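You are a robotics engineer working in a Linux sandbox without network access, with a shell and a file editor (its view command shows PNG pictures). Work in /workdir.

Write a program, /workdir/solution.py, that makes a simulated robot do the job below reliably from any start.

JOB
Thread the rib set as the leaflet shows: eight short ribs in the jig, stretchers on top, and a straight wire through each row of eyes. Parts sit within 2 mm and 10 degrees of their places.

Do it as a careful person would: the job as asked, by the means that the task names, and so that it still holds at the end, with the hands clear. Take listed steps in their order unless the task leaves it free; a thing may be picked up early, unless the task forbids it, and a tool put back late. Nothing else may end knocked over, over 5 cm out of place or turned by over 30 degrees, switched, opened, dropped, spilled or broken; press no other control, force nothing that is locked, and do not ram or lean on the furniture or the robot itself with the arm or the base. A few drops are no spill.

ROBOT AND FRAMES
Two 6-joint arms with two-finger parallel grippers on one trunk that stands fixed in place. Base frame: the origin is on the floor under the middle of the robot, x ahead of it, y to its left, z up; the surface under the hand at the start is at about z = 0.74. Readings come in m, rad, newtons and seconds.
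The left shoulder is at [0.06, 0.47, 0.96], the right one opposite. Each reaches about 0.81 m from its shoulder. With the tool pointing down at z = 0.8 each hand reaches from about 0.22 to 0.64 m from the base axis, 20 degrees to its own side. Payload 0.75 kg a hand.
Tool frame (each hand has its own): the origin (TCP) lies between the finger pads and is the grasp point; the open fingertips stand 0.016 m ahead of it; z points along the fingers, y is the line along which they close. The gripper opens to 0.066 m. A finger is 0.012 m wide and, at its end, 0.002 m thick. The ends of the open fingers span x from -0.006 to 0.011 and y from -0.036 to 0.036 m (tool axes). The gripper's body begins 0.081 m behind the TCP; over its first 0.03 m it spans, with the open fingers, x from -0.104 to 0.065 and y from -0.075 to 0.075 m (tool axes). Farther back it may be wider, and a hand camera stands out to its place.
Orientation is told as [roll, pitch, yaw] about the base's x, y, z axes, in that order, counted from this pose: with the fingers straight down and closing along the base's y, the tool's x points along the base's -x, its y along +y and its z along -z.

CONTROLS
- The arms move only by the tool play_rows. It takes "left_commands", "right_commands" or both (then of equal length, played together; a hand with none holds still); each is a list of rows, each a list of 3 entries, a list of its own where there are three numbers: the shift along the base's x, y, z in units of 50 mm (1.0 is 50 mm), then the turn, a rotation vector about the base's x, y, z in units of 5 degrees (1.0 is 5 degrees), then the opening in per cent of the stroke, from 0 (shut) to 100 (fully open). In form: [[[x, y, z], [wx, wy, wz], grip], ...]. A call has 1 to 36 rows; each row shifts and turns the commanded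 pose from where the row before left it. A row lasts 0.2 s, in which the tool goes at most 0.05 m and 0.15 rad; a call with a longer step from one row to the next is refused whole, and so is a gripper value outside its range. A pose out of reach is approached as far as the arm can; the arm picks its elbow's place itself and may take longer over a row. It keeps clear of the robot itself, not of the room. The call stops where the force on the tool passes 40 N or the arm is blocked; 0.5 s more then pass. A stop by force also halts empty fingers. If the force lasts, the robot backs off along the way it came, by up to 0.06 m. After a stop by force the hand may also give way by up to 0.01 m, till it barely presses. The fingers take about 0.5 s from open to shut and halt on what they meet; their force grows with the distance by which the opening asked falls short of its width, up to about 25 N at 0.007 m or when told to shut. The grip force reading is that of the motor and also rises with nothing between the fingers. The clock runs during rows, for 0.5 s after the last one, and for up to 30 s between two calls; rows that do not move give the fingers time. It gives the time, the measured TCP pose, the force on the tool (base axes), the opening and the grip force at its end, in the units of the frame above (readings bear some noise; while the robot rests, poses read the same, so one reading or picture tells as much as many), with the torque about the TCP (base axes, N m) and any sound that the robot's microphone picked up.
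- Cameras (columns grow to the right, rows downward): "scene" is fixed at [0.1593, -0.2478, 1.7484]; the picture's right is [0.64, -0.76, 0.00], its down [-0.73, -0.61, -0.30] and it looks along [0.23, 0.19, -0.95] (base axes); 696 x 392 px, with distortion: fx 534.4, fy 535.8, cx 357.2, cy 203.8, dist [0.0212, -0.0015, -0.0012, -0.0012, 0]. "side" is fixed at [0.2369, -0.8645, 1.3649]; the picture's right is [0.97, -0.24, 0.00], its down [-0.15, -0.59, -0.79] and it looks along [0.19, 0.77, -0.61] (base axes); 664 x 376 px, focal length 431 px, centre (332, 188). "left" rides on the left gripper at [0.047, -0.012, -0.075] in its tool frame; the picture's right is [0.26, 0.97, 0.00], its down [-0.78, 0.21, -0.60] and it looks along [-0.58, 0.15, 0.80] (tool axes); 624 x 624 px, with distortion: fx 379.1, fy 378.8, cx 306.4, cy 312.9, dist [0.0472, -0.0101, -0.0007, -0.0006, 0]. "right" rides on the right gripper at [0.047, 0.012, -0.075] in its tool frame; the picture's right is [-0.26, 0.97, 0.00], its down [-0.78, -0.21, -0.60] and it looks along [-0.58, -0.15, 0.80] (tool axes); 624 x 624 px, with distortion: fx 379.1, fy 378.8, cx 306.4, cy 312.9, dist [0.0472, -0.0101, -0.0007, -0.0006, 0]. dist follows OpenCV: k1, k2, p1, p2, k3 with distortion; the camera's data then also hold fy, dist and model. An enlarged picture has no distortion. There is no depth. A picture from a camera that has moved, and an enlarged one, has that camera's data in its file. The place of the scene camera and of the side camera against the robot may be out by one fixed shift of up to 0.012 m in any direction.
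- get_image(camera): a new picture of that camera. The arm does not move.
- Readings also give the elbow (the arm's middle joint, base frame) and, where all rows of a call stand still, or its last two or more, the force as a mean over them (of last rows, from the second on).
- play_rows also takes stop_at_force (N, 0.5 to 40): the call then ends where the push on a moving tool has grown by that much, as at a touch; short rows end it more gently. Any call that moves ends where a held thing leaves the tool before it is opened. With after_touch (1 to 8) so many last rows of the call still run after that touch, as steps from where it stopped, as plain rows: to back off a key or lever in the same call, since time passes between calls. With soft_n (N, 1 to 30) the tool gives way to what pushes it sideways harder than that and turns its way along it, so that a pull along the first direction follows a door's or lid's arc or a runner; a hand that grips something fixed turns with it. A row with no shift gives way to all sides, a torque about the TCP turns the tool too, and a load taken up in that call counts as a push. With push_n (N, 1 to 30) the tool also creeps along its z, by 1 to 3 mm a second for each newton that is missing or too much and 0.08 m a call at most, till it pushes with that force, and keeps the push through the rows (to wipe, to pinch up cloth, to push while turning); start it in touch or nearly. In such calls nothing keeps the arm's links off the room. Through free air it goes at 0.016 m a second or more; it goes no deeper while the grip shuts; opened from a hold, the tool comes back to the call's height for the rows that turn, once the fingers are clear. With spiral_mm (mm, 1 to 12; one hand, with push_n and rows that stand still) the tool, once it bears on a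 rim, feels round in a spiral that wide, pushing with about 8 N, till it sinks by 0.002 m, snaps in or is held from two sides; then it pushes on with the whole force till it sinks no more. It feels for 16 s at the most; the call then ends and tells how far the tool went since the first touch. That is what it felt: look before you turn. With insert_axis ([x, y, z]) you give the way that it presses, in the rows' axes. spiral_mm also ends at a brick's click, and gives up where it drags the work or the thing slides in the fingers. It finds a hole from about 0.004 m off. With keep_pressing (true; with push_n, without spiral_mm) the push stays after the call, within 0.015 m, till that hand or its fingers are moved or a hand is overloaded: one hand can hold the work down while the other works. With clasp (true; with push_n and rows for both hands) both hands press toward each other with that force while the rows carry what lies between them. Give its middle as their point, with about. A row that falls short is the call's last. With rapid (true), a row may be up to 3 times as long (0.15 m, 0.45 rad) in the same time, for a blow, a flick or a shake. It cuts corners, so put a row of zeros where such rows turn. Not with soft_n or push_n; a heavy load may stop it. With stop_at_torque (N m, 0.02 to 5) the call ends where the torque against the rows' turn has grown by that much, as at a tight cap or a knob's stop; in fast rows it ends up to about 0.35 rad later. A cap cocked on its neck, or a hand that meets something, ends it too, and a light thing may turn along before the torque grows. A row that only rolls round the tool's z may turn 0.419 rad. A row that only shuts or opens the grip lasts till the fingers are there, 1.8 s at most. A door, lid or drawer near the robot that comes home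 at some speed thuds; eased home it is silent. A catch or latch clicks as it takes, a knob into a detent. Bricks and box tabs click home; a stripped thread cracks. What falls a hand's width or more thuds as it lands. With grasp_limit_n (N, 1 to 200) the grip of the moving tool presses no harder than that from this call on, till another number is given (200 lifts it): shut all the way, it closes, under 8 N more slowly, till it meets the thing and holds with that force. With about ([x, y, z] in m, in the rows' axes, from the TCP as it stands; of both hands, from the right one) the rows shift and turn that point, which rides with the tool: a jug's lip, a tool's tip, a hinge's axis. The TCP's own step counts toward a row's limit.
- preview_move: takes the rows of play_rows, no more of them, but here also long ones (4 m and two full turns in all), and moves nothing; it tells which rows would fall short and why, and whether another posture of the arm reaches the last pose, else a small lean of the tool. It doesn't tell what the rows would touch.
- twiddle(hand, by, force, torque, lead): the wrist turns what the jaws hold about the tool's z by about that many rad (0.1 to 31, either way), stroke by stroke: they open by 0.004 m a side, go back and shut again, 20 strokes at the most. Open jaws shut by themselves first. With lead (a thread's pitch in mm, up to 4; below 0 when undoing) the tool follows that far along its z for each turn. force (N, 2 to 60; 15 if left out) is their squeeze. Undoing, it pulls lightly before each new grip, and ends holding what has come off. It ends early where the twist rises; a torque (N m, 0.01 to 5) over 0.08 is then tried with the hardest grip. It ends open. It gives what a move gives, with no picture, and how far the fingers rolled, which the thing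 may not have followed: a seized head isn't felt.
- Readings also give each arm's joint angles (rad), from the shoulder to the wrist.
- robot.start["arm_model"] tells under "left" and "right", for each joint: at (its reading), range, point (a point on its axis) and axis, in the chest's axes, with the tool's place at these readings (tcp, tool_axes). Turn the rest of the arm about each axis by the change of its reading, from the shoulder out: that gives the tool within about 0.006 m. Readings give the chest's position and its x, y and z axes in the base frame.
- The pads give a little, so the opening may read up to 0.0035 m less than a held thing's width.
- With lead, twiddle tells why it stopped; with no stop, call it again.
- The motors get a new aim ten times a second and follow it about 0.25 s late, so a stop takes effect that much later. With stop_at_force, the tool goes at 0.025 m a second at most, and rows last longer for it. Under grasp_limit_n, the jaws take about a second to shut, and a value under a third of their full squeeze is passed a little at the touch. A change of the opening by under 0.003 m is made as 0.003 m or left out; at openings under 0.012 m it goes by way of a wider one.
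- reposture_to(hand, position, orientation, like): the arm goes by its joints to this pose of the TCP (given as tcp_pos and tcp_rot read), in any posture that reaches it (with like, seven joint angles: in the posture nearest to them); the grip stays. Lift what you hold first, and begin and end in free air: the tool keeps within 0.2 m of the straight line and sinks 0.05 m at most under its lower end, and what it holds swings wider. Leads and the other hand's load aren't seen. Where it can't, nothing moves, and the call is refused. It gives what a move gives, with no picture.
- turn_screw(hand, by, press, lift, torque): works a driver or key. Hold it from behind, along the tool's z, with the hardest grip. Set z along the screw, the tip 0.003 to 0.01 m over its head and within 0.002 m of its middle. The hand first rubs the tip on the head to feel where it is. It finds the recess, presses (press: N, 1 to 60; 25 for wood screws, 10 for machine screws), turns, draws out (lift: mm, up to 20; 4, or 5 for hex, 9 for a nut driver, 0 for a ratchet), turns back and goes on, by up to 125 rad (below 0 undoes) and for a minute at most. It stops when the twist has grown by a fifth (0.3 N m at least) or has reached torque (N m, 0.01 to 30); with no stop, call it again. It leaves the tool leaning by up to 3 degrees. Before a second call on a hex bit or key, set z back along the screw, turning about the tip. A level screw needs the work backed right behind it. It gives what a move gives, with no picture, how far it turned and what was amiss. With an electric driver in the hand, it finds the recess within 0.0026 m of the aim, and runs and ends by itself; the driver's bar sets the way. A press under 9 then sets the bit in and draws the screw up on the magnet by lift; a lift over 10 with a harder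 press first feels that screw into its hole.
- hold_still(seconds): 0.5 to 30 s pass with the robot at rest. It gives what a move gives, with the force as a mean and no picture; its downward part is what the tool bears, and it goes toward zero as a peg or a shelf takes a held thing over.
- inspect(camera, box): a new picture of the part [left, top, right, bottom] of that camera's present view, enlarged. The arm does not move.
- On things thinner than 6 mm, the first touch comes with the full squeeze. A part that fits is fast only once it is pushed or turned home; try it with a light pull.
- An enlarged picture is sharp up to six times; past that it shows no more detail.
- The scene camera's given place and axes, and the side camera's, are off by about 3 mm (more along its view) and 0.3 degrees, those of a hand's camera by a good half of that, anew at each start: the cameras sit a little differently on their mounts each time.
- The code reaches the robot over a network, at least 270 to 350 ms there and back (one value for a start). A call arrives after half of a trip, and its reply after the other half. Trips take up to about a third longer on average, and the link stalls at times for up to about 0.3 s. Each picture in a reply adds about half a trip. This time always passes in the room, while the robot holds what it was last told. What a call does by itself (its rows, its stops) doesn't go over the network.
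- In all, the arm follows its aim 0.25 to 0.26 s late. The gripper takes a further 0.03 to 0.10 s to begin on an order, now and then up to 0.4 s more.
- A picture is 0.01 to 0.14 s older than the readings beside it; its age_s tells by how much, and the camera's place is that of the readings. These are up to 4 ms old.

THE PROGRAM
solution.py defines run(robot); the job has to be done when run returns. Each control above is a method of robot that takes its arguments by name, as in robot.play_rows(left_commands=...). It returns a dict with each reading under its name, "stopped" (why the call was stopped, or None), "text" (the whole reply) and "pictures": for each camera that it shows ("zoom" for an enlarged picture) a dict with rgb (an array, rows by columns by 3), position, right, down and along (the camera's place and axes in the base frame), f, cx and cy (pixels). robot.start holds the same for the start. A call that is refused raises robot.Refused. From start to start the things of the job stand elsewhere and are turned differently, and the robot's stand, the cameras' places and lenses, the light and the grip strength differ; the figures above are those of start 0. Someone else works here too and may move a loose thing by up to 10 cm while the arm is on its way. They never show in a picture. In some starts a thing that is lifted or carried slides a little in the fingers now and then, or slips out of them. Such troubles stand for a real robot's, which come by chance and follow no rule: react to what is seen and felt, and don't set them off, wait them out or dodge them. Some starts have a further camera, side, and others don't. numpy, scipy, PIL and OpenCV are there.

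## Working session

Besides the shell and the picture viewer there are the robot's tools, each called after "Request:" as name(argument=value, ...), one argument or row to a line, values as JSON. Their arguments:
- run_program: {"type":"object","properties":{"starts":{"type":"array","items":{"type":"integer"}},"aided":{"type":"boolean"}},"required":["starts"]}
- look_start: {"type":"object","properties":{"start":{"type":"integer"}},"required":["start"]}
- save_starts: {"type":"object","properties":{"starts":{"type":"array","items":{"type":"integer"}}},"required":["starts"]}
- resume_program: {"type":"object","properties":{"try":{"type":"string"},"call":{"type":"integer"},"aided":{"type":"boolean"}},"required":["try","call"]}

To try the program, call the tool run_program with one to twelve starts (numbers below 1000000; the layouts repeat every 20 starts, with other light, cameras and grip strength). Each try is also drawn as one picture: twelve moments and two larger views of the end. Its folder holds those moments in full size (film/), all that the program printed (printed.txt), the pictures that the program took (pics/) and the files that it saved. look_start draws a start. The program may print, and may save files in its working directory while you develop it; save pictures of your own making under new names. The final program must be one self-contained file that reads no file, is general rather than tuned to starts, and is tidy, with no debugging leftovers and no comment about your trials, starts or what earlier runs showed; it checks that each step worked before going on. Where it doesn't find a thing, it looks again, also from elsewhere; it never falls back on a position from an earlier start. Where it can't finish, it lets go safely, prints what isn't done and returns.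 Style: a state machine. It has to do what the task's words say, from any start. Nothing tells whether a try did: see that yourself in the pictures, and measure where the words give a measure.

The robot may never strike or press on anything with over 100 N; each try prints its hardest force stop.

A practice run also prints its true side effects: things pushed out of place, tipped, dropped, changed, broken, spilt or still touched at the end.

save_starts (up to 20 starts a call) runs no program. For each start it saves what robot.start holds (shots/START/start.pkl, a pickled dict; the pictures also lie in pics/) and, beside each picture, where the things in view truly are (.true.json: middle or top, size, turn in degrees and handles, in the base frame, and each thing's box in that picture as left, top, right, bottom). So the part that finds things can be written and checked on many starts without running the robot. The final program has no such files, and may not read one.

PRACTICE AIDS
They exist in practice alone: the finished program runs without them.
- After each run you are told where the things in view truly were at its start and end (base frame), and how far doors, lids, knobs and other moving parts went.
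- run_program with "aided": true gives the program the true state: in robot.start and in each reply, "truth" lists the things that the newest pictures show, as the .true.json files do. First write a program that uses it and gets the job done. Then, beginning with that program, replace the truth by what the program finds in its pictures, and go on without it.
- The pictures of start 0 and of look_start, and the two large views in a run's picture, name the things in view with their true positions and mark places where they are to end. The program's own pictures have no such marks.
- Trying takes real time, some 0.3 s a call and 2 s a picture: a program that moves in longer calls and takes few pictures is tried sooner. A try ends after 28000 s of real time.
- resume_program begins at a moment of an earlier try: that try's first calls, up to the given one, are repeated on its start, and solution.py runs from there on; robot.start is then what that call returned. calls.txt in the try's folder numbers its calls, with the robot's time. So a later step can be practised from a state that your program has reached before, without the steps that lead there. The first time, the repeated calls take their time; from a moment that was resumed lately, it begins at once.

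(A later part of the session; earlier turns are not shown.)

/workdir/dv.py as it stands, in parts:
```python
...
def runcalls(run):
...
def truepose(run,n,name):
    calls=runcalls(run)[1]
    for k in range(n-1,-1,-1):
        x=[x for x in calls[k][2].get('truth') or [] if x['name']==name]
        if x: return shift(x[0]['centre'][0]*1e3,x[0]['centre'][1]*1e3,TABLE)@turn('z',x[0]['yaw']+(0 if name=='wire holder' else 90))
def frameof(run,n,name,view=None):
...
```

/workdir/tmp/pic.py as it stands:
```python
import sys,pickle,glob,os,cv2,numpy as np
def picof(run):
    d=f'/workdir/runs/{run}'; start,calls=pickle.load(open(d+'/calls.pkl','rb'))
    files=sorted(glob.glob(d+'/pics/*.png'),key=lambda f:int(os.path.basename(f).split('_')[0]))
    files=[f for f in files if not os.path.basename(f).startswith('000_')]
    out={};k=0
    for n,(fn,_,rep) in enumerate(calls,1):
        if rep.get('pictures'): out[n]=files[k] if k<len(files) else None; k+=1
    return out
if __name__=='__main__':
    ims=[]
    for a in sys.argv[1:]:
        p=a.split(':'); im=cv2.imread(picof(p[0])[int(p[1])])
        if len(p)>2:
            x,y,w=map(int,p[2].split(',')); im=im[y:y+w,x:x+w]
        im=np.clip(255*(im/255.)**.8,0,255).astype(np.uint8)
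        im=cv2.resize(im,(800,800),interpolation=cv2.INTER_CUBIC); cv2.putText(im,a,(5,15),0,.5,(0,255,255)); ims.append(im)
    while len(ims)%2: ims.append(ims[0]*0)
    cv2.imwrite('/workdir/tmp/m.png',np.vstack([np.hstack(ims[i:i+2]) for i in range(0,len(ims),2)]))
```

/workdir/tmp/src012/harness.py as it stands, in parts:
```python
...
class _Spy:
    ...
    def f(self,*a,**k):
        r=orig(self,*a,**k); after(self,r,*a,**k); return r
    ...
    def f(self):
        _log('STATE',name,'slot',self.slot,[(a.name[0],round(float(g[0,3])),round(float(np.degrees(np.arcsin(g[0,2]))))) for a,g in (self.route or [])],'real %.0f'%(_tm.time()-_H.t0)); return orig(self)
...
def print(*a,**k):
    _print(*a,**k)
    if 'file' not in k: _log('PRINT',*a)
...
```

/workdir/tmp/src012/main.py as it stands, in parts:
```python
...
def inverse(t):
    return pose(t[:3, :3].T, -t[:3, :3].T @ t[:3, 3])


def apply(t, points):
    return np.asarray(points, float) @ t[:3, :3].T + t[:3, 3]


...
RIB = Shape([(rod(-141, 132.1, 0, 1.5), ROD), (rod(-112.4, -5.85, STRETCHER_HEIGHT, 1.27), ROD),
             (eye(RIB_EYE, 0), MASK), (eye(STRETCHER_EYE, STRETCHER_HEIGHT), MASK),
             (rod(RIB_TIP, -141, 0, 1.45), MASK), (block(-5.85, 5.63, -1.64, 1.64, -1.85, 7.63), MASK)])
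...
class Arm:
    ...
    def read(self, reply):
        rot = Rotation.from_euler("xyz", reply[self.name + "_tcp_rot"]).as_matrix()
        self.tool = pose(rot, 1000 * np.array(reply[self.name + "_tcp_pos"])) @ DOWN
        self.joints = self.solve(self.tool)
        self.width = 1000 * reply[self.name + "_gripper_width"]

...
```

```bash
cd /workdir; f(){ awk -v a=$2 -v b=$3 '$1>=a && $1<=b' runs/012_start$1/log.txt | grep -v "doubt\|bands\|gap\|sight\|fit 98\|fit 1[0-9] \|fit 5[0-9] \|rows . [2-9]\|rows . [0-9][0-9]\|tray\|holder\|leaflet" | cut -c1-150 | sed 's/ q \[.*//; s/ sd \[.*//' | awk '{$2="";print}'; }; f 34 124 145; echo; f 34 205 216; echo; f 34 246 252
```

```text
124  travel r at [ 389. -101. 892.] miss [0.38 -0.28 0.53 |-3.5 4.8 -4.6]
125  fit RIB n 184 share 0.67 weak 0.49 [0.00 1.25 0.99 |-19.5 2.6 5.4]
125  part rib [-27.52 -8.41 95.1 -28.25 241.59 94.74] roll -1.0
125  ALONG False [-27.86 106.59 94.94]
126  rows r 1 w 14.4 ff 0.1 F [2.7, 2.7, -1.4]
127  move r at [390. -81. 849.] miss [-0.49 -0.91 0.21 |1.1 0.8 -2.0]
128  fit RIB n 106 share 0.76 weak 0.55 [0.00 0.14 -0.41 |-32.3 -1.4 -1.5]
128  part rib [-27.82 -8.41 94.52 -28.2 241.59 94.53] roll -2.8
129  move r at [388. -82. 848.] miss [0.26 -0.14 -0.62 |-2.1 -0.4 1.5]
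130  rows r 1 w 1.6 ff 32.7 F [3.7, 2.4, -0.7]
131  rows l 1 w 19.5 ff 0.1 F [1.6, -2.0, -2.3]
132  move l at [384. 80. 885.] miss [-0.15 -0.58 -0.66 |1.5 -2.0 1.9]
132  STATE lay_rib slot 4 [('r', -65, 25)] real 521
133  travel l at [290. 470. 960.] miss [0.20 0.20 0.10 |7.0 -3.0 -4.0]
134  TRUTH short black rib [ 408. -127. 793.] -90.0 [ 4. 283. 12.]
134  travel r at [ 352. -146. 796.] miss [0.42 -1.61 1.16 |4.8 -2.3 -0.8]
135  fit RIB n 57 share 0.75 weak 0.28 [-0.61 -0.27 -0.36 |-66.7 32.7 0.7]
135  load in jig [-115.71 -12.62 50.16 134.28 -12.96 48.77] roll -0.3
136  TRUTH short black rib [ 408. -125. 779.] -90.0 [ 4. 283. 12.]
136  move r at [ 353. -145. 782.] miss [-0.44 0.81 -0.35 |-3.1 -1.9 0.4]
137  TRUTH short black rib [ 409. -124. 768.] -89.0 [ 4. 283. 12.]
137  move r at [ 354. -145. 770.] miss [-1.24 1.29 -1.43 |-4.9 -4.6 -5.0]
138  fit RIB n 56 share 0.47 weak 0.11 [-0.20 -0.22 0.11 |-93.3 10.1 0.8]
138  load in jig [-114.72 -9.98 23.42 135.28 -8.41 24.53] roll 0.1
139  rows r 1 w 13.7 ff 0.1 F [-1.5, -2.0, 1.6]
140  move r at [ 353. -146. 783.] miss [-0.02 0.18 -0.33 |1.2 -1.1 -1.8]
140  STATE check_rib slot 4 [('r', -65, 25)] real 554
141  travel r at [ 390. -244. 899.] miss [-0.47 -0.73 0.09 |0.4 -1.5 2.3]
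143  travel r at [ 290. -469. 960.] miss [0.20 0.60 0.50 |-2.0 0.0 -7.0]
144  travel l at [390. 13. 898.] miss [-1.21 -0.14 1.65 |4.0 -0.3 0.0]
145  fit RIB n 203 share 0.81 weak 0.59 [0.00 1.94 3.83 |3.3 -30.4 14.8]
145  part rib [-114.93 -10.76 21.78 134.92 -7.07 29.38] roll 0.2
145  ALONG True [ 2.37 -9.03 25.35]
145  SEATED 4 False [2.43 0.49 0.86 2.31 3.75 7.55]
145  PRINT Setback: the rib is not seated.
145  STATE recover slot 4 [('r', -65, 25)] real 581
145  STATE survey slot 4 [('r', -65, 25)] real 581

205  move r at [ 356. -169. 774.] miss [-4.17 0.38 -4.73 |1.9 -10.3 8.8]
206  fit RIB n 59 share 0.73 weak 0.14 [-0.07 -0.31 -3.82 |-119.0 69.4 1.8]
206  load in jig [-113.16 -31.97 29.53 136.7 -34.21 21.26] roll 0.1
207  TRUTH short black rib [ 401. -148. 777.] -90.0 [ 4. 283. 12.]
207  move r at [ 355. -170. 780.] miss [-0.20 -0.21 -0.11 |-1.3 1.2 -0.7]
208  move r at [ 357. -170. 774.] miss [-4.37 0.03 -4.76 |-1.4 -6.0 7.0]
209  fit RIB n 59 share 0.68 weak 0.12 [0.16 -0.24 -3.66 |-113.3 57.5 1.7]
209  load in jig [-113.04 -32.49 28.81 136.88 -33.91 22.49] roll 0.3
210  rows r 1 w 13.7 ff 0.1 F [-1.7, -2.5, 2.7]
211  move r at [ 357. -168. 783.] miss [-0.43 1.30 -0.05 |-4.1 0.2 3.5]
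211  STATE check_rib slot 5 [('r', -65, 25)] real 800
212  travel r at [ 389. -245. 899.] miss [-0.47 -0.14 0.09 |-1.5 -5.9 1.3]
214  travel r at [ 291. -470. 960.] miss [-0.80 0.00 -0.30 |2.0 -2.0 -4.0]
215  travel l at [391. 14. 899.] miss [-0.17 -1.11 0.32 |1.8 -1.0 -1.0]
216  fit RIB n 250 share 0.77 weak 0.60 [-0.00 0.52 3.84 |-5.1 16.8 0.0]
216  part rib [-114.98 -32.47 27.22 134.98 -32.48 23.03] roll -0.3
216  ALONG True [ -4.62 -32.48 25.37]
216  SEATED 5 False [-4.61 0.53 5.59 -4.64 0.52 1.91]
216  PRINT Setback: the rib is not seated.
216  STATE recover slot 5 [('r', -65, 25)] real 819
216  STATE survey slot 5 [('r', -65, 25)] real 819

247  travel r at [ 290. -470. 960.] miss [-0.30 -0.20 0.00 |-3.0 -3.0 -3.0]
248  travel l at [392. 13. 899.] miss [0.80 0.73 0.97 |-0.1 -0.8 -1.8]
249  fit RIB n 211 share 0.84 weak 0.63 [0.00 0.25 -0.04 |29.8 -1.2 0.2]
249  part rib [-115. -32.77 21.27 135. -32.72 21.57] roll 1.7
249  ALONG True [ 0. -32.75 21.41]
249  SEATED 5 True [ 0. 0.23 -0.16 -0. 0.28 0.1 ]
249  STATE choose slot 5 [('r', -66, 5)] real 938
249  STATE take_rib slot 6 [('r', -66, 5)] real 938
250  travel l at [289. 470. 961.] miss [1.00 -0.20 -1.10 |-0.0 -5.0 -2.0]
251  travel r at [ 342. -178. 819.] miss [-0.85 -0.21 0.01 |-3.0 -5.3 -2.5]
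252  fit RIB n 96 share 0.00 weak 0.01 [0.00 0.20 -0.02 |-1.0 -0.0 -0.4]
252  part rib [-115. -52.11 13.65 134.99 -52.24 12.57] roll 0.6
252  PRINT Setback: the rib is not where it was.
252  STATE recover slot 6 [('r', -66, 5)] real 952
```

```bash
cd /workdir; python3 - <<'EOF'
import glob,re
for d in sorted(glob.glob('runs/012_start*')):
    st='';L=open(d+'/log.txt').read().split('\n');o=[]
    for i,l in enumerate(L):
        if ' STATE ' in l: st=l.split()[3]
        if st=='pass_rib' and ('ALONG' in l): o.append((l.split()[0],L[i-1].split()[-1]))
    print(d[-2:],o)
EOF
python3 tmp/pic.py 012_start34:123 012_start34:125 012_start34:128 012_start34:135
```

```text
24 []
25 []
26 [('77', 'None'), ('111', 'None'), ('144', 'None'), ('182', 'None'), ('217', 'None')]
27 []
28 []
29 [('200', 'None')]
30 []
31 [('127', 'None'), ('165', 'None'), ('201', 'None'), ('235', 'None')]
32 [('82', 'None'), ('117', 'None'), ('155', 'None'), ('197', 'None')]
33 [('193', 'None')]
34 [('93', 'None'), ('125', 'None'), ('190', '8.875'), ('281', 'None')]
35 [('190', 'None')]
```

View /workdir/tmp/m.png

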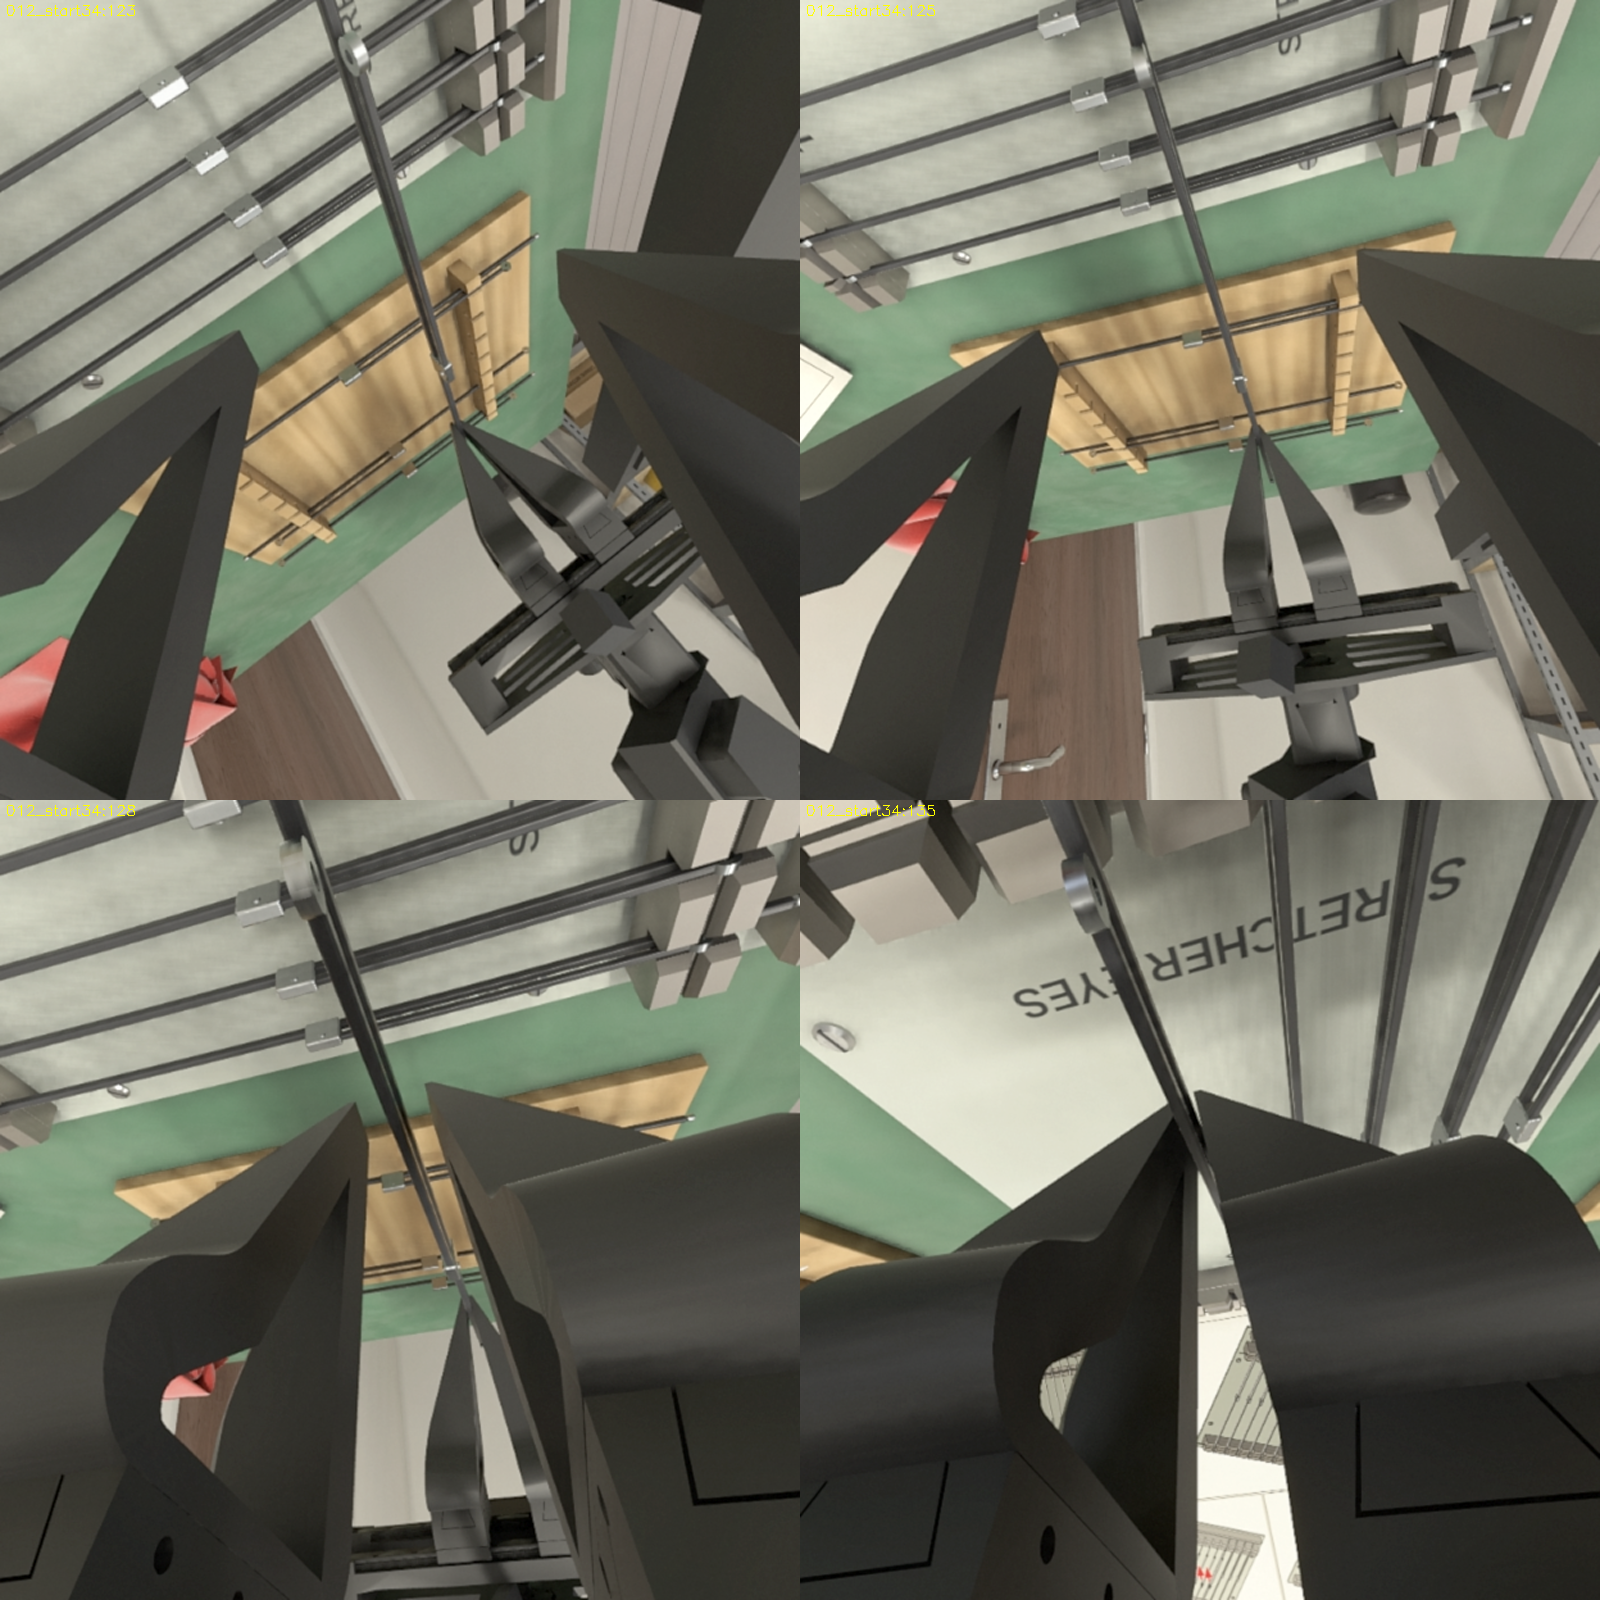

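```bash
cd /workdir; cat > tmp/hcollect.py <<'EOF'
from dv import *
import re
out=[]
for d in sorted(glob.glob('runs/012_start*')+glob.glob('runs/011_start*')):
    run=os.path.basename(d); L=open(d+'/log.txt').read().split('\n'); st=''; first=False
    start,calls,pics,arms=runcalls(run)
    for i,l in enumerate(L):
        if ' STATE ' in l:
            st=l.split()[3]; first=True; route=l
        if st=='lay_rib' and ' fit RIB' in l and first:
            first=False; n=int(l.split()[0]); slot=int(route.split()[5]); lean=int(re.findall(r', (-?\d+)\)\]',route)[0])
            try: v,fr,f=frameof(run,n,'threading jig')
            except Exception as e: print(run,n,e); continue
            if f.share<.5: continue
            P=truepose(run,n,'threading jig'); T=[c[2]['truth'] for c in calls[:n] if c[2].get('truth')][-1]
            R=[x for x in T if x['name']=='short black rib' and x['centre'][2]>.778]
            if len(R)!=1: continue
            c=apply(inverse(P),np.array(R[0]['centre'])*1e3); ft=np.array(R[0]['foot_top_z'])*1e3
            out.append(dict(run=run,n=n,slot=slot,lean=lean,rgb=v.rgb,at={k:getattr(v,k) for k in('f','centre','dist','place')},mount=v.arm.mount.copy(),width=v.arm.width,fr=fr,c=c,ft=ft,arm=v.arm.name[0],log=l))
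pickle.dump(out,open('tmp/hviews.pkl','wb')); print(len(out))
EOF
time python3 - < tmp/hcollect.py
```

```text
157
real	1m19.974s
user	2m20.878s
sys	0m2.379s
```

```bash
cd /workdir; ls; ls src tmp | head -120; cat build.sh; wc -l src/*.py; cat src/p1_shapes.py
```

```text
__pycache__
an1.py
an2.py
an3.py
an4.py
an5.py
an6.py
ba0.py
ba1.py
build.sh
devlib.py
dv.py
e1.py
e2.py
err1.py
fing.py
fing2.py
fing3.py
fing4.py
fing5.py
fing6.py
hold1.py
hold2.py
hold3.py
jig2.py
kin0.py
kin1.py
models.py
mont.py
pics
plot.py
replay.py
runlib.py
runs
shapefit.py
shots
show.py
sim.py
solution.py
src
start0
t1.py
t10.py
t11.py
t12.py
t2.py
t3.py
t4.py
t5.py
t6.py
t7.py
t8.py
t9.py
tmp
vis0.py
vis1.py
vis2.py
wh1.py
src:
harness.py
main.py
p1_shapes.py
p2_vision.py
p3_arm.py
p4_parts.py
p5_bench.py
p6_job.py

tmp:
a.py
at.pkl
b.py
c.py
cm0.png
cm11.png
cm12.png
cm13.png
cm2.png
cm8.png
collect.py
collect2.py
d.py
e.py
err1.pkl
ev_005_start0.pkl
ev_005_start2.pkl
ev_005_start3.pkl
exp1.py
f.py
g.py
hcollect.py
hover.pkl
hposes.pkl
hviews.pkl
jposes.pkl
jviews.pkl
m.png
m1.png
m2.png
m3.png
main010.py
main011.py
main012.py
mount.pkl
over12.pkl
over16.pkl
p_0_scene.png
p_0_side.png
p_3_scene.png
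p_3_side.png
pic.py
poses0.pkl
poses1.pkl
res.pkl
ribs.py
ribs_010_start0.pkl
ribs_010_start1.pkl
ribs_010_start10.pkl
ribs_010_start11.pkl
ribs_010_start2.pkl
ribs_010_start3.pkl
ribs_010_start4.pkl
ribs_010_start5.pkl
ribs_010_start6.pkl
ribs_010_start8.pkl
rp
s1.txt
s2.txt
scene0.png
scene1.png
servo.pkl
servo1.py
servo2.py
servo3.py
servolib.py
servores.pkl
src010
src011
src012
sv_012_start26.pkl
sv_012_start28.pkl
wcollect.py
wcollect2.py
wt.py
wt2.py
wviews.pkl
x1.py
x2.py
#!/bin/bash
cd /workdir
cat src/p[0-9]_*.py > src/main.py
if [ "$1" = final ]; then cp src/main.py solution.py; else cat src/main.py src/harness.py $1 > solution.py; fi
python3 -m py_compile solution.py
    97 src/harness.py
  1538 src/main.py
   211 src/p1_shapes.py
   330 src/p2_vision.py
   367 src/p3_arm.py
   131 src/p4_parts.py
   181 src/p5_bench.py
   318 src/p6_job.py
  3173 total
"""Threads the rib set: eight ribs into the jig, then a wire through each row of eyes.

Lengths are in mm and poses are 4 x 4 matrices.  The hand cameras fit edge models of the jig, the holders and the
parts; from these fits the program learns how far each arm's readings lie from the truth, and from its own moves how
far each arm trails its command.  The class Job at the end is the state machine.
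"""
import contextlib
import functools
import itertools

import cv2
import numpy as np
from scipy.linalg import block_diag, cho_factor, cho_solve, eigh
from scipy.ndimage import gaussian_filter1d, maximum_filter1d
from scipy.optimize import linear_sum_assignment
from scipy.spatial import ConvexHull
from scipy.spatial.transform import Rotation


# ---------------------------------------------------------------------------------------------------------- poses

def pose(rot=None, at=(0, 0, 0)):
    out = np.eye(4)
    if rot is not None:
        out[:3, :3] = rot
    out[:3, 3] = at
    return out


def shift(x=0, y=0, z=0):
    return pose(None, (x, y, z))


def spin(axis, rad):
    """The rotation about the axis 0, 1 or 2."""
    out, a, b = np.eye(3), (axis + 1) % 3, (axis + 2) % 3
    out[a, a] = out[b, b] = np.cos(rad)
    out[b, a], out[a, b] = np.sin(rad), -np.sin(rad)
    return out


def turn(axis, degrees):
    return pose(spin("xyz".index(axis), np.radians(degrees)))


def inverse(t):
    return pose(t[:3, :3].T, -t[:3, :3].T @ t[:3, 3])


def apply(t, points):
    return np.asarray(points, float) @ t[:3, :3].T + t[:3, 3]


def rotvec(rot):
    return Rotation.from_matrix(rot).as_rotvec()


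def from_twist(x):
    return pose(Rotation.from_rotvec(x[3:]).as_matrix(), x[:3])


def to_twist(t):
    return np.r_[t[:3, 3], rotvec(t[:3, :3])]


def adjoint(t):
    """Carries a small twist from a pose's own frame to the frame that it is given in."""
    out = block_diag(t[:3, :3], t[:3, :3])
    out[:3, 3:] = np.cross(t[:3, 3], t[:3, :3].T).T
    return out


def spread(mm, rad):
    """The covariance of a twist with these standard deviations."""
    return np.diag(np.r_[np.ones(3) * mm, np.ones(3) * rad] ** 2)


def carry(t, cov):
    return adjoint(t) @ cov @ adjoint(t).T


def heading(t):
    return np.degrees(np.arctan2(t[1, 0], t[0, 0]))


def on_table(t):
    """The nearest pose that stands flat on the table."""
    return shift(t[0, 3], t[1, 3], TABLE) @ turn("z", heading(t))


# --------------------------------------------------------------------------------------------------------- shapes
# The jig and the holders have their origin on the table under their middle, and x along the parts that they hold.
# A rib has its origin on the rod's axis at the joint, x toward the top eye and z toward the stretcher.

TABLE = 740.5
JIG_SLOTS = (3.5 - np.arange(8)) * 22.0         # from the left to the right
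RACK_SLOTS = (3.5 - np.arange(8)) * 24.0
WIRE_SLOTS = (18.0, -18.0)
JIG_SEAT, RACK_SEAT, WIRE_SEAT = 21.45, 20.7, 17.9
COMBS = ((135.0, 26.46), (-115.0, 32.0))        # x and top of the comb for the top eyes and for the stretcher eyes
COMB_END, GROOVE_DEPTH = 96.0, 5.75
RIB_TIP, RIB_EYE, STRETCHER_EYE, STRETCHER_HEIGHT = -144.8, 135.0, -115.3, 5.45
WIRE_END, WIRE_RADIUS = 110.0, 0.6
PAD_MIDDLE, FINGER_END = 3.5, 16.7              # along the tool's x and z
FINGER_THICKNESS, FINGER_SLOPE = 1.74, 24.1     # at its end, and of its outer face in degrees

NOTHING, PLATE, COMB, FINGER, WOOD, ROD, MASK = range(7)     # stuffs; a mask covers edges but has none


class Shape:
    """A set of convex solids, each given by its corners and its stuff."""

    def __init__(self, solids):
        self.solids, edges = [], []
        for corners, stuff in solids:
            corners = np.asarray(corners, float)
            planes = ConvexHull(corners).equations
            planes = planes[np.unique(np.round(planes, 4) + 0.0, axis=0, return_index=True)[1]]
            touching = np.abs(corners @ planes[:, :3].T + planes[:, 3]) < 1e-4
            for a, b in itertools.combinations(range(len(planes)), 2):
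                both = corners[touching[:, a] & touching[:, b]]
                if len(both) > 1 and stuff != MASK:
                    along = both @ np.cross(planes[a, :3], planes[b, :3])
                    edges.append((both[along.argmin()], both[along.argmax()]))
            self.solids.append((corners, planes, stuff))
        self.edges = np.array(edges)


def block(x0, x1, y0, y1, z0, z1, lead=0, cut=(0, 0, 0, 0)):
    """The corners of a box whose four sides are cut back by `cut` over the top `lead` of its height."""
    layers = [(z0, (0, 0, 0, 0)), (z1, cut)] + [(z1 - lead, (0, 0, 0, 0))] * (lead > 0)
    return [(x, y, z) for z, (a, b, c, d) in layers for x in (x0 + a, x1 - b) for y in (y0 + c, y1 - d)]


def rod(x0, x1, z, radius):
    angles = (np.arange(8) + 0.5) * np.pi / 4
    return [(x, 1.03 * radius * np.cos(a), z + 1.03 * radius * np.sin(a)) for x in (x0, x1) for a in angles]


def eye(x, z):
    return [(x + 3.22 * np.cos(a), y, z + 3.22 * np.sin(a)) for y in (-1.17, 1.17) for a in np.arange(12) * np.pi / 6]


def teeth(slots, half_slot, half_length):
    """The stretches of a rail that its slots leave standing."""
    slots = np.sort(slots)
    return list(zip(np.r_[-half_length, slots + half_slot], np.r_[slots - half_slot, half_length]))


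def rib_mask(y, z, way=1):
    """Covers a rib in a slot, so that its holder is fitted alike with and without it."""
    parts = block(RIB_TIP, 138.3, -1.9, 1.9, -2, 3.3), block(-119, 6, -1.9, 1.9, 2, 8.8)
    return [(np.array(part) * (way, 1, 1) + (0, y, z), MASK) for part in parts]


def jig_shape():
    solids = [(block(-159.8, 159.8, -104.9, 104.9, 0, 5.4), PLATE),
              (block(-154, -145.25, -COMB_END, COMB_END, 5.4, 26.46, 4, (0, 3, 0, 0)), COMB)]
    for x, top in COMBS:
        solids.append((block(x - 11, x + 11, -COMB_END, COMB_END, 5.4, 17.5), COMB))
        for a, b in teeth(JIG_SLOTS, 1.79, COMB_END):
            solids += [(block(x - 11, x - 0.87, a, b, 17.5, top, 4, (0, 2.2, 2.47, 2.47)), COMB),
                       (block(x + 0.87, x + 11, a, b, 17.5, top, 4, (2.2, 0, 2.47, 2.47)), COMB),
                       (block(x - 0.87, x + 0.87, a, b, 17.5, top - GROOVE_DEPTH), COMB)]
        solids += [(block(x - 11, x - 5, y - 1.79, y + 1.79, 17.5, 19.9), COMB) for y in JIG_SLOTS]
    solids += [(block(138.47, 146, y - 1.79, y + 1.79, 17.5, 26.46, 4, (3, 0, 0, 0)), COMB) for y in JIG_SLOTS]
    return Shape(solids + [part for y in JIG_SLOTS for part in rib_mask(y, JIG_SEAT)])


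def rack_shape():
    solids = [(block(-150, 150, -102.5, 102.5, 0, 7.8), WOOD)]
    for x in (-90, 90):
        solids.append((block(x - 5, x + 5, -94, 94, 7.8, 19.2), WOOD))
        solids += [(block(x - 5, x + 5, a, b, 19.2, 28.1, 1.2, (0, 0, 0.85, 0.85)), WOOD)
                   for a, b in teeth(RACK_SLOTS, 1.8, 94)]
    return Shape(solids + [part for y in RACK_SLOTS for way in (1, -1) for part in rib_mask(y, RACK_SEAT, way)])


def wire_rack_shape():
    solids = [(block(-115, 115, -37.5, 37.5, 0, 7.6), WOOD)]
    for x in (-70, 70):
        solids.append((block(x - 4, x + 4, -28, 28, 7.6, 17.2), WOOD))
        solids += [(block(x - 4, x + 4, a, b, 17.2, 19.7, 1.3, (0, 0, 1.1, 1.1)), WOOD)
                   for a, b in teeth(WIRE_SLOTS, 1, 28)]
    return Shape(solids + [(block(-WIRE_END, WIRE_END, y - 1, y + 1, 17.2, 18.8), MASK) for y in WIRE_SLOTS])


def finger_solids(width, stuff, margin=0.0):
    outline = [(x, y, FINGER_END + margin) for x in (-1.42 - margin, 8.52 + margin)
               for y in (-margin, FINGER_THICKNESS + margin)]
    outline += [(x, y, -28.3) for x in (-17.4 - margin, 17.25 + margin) for y in (4.6 - margin, 21.9 + margin)]
    return [([(x, side * (width / 2 + y), z) for x, y, z in outline], stuff) for side in (-1, 1)]


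def knuckle_solids(width):
    outline = ((17, -26), (23.5, -38), (26.5, -48), (26.5, -70), (-28, -70), (-17, -26))
    return [([(x, side * (width / 2 + y), z) for x, z in outline for y in ((16 - z) * 0.085, 34)], MASK)
            for side in (-1, 1)]


@functools.lru_cache(None)
def hand_mask(width):
    return Shape(finger_solids(width, MASK, 0.7) + knuckle_solids(width))


RIB = Shape([(rod(-141, 132.1, 0, 1.5), ROD), (rod(-112.4, -5.85, STRETCHER_HEIGHT, 1.27), ROD),
             (eye(RIB_EYE, 0), MASK), (eye(STRETCHER_EYE, STRETCHER_HEIGHT), MASK),
             (rod(RIB_TIP, -141, 0, 1.45), MASK), (block(-5.85, 5.63, -1.64, 1.64, -1.85, 7.63), MASK)])
RIB_MASK = Shape(rib_mask(0, 0))
WIRE_MASK = Shape([(block(-WIRE_END, WIRE_END, -1, 1, -0.7, 0.9), MASK)])
COMB_MASK = Shape([(block(x - 11, x + 11, -COMB_END, COMB_END, 5.4, top), MASK) for x, top in COMBS])
```

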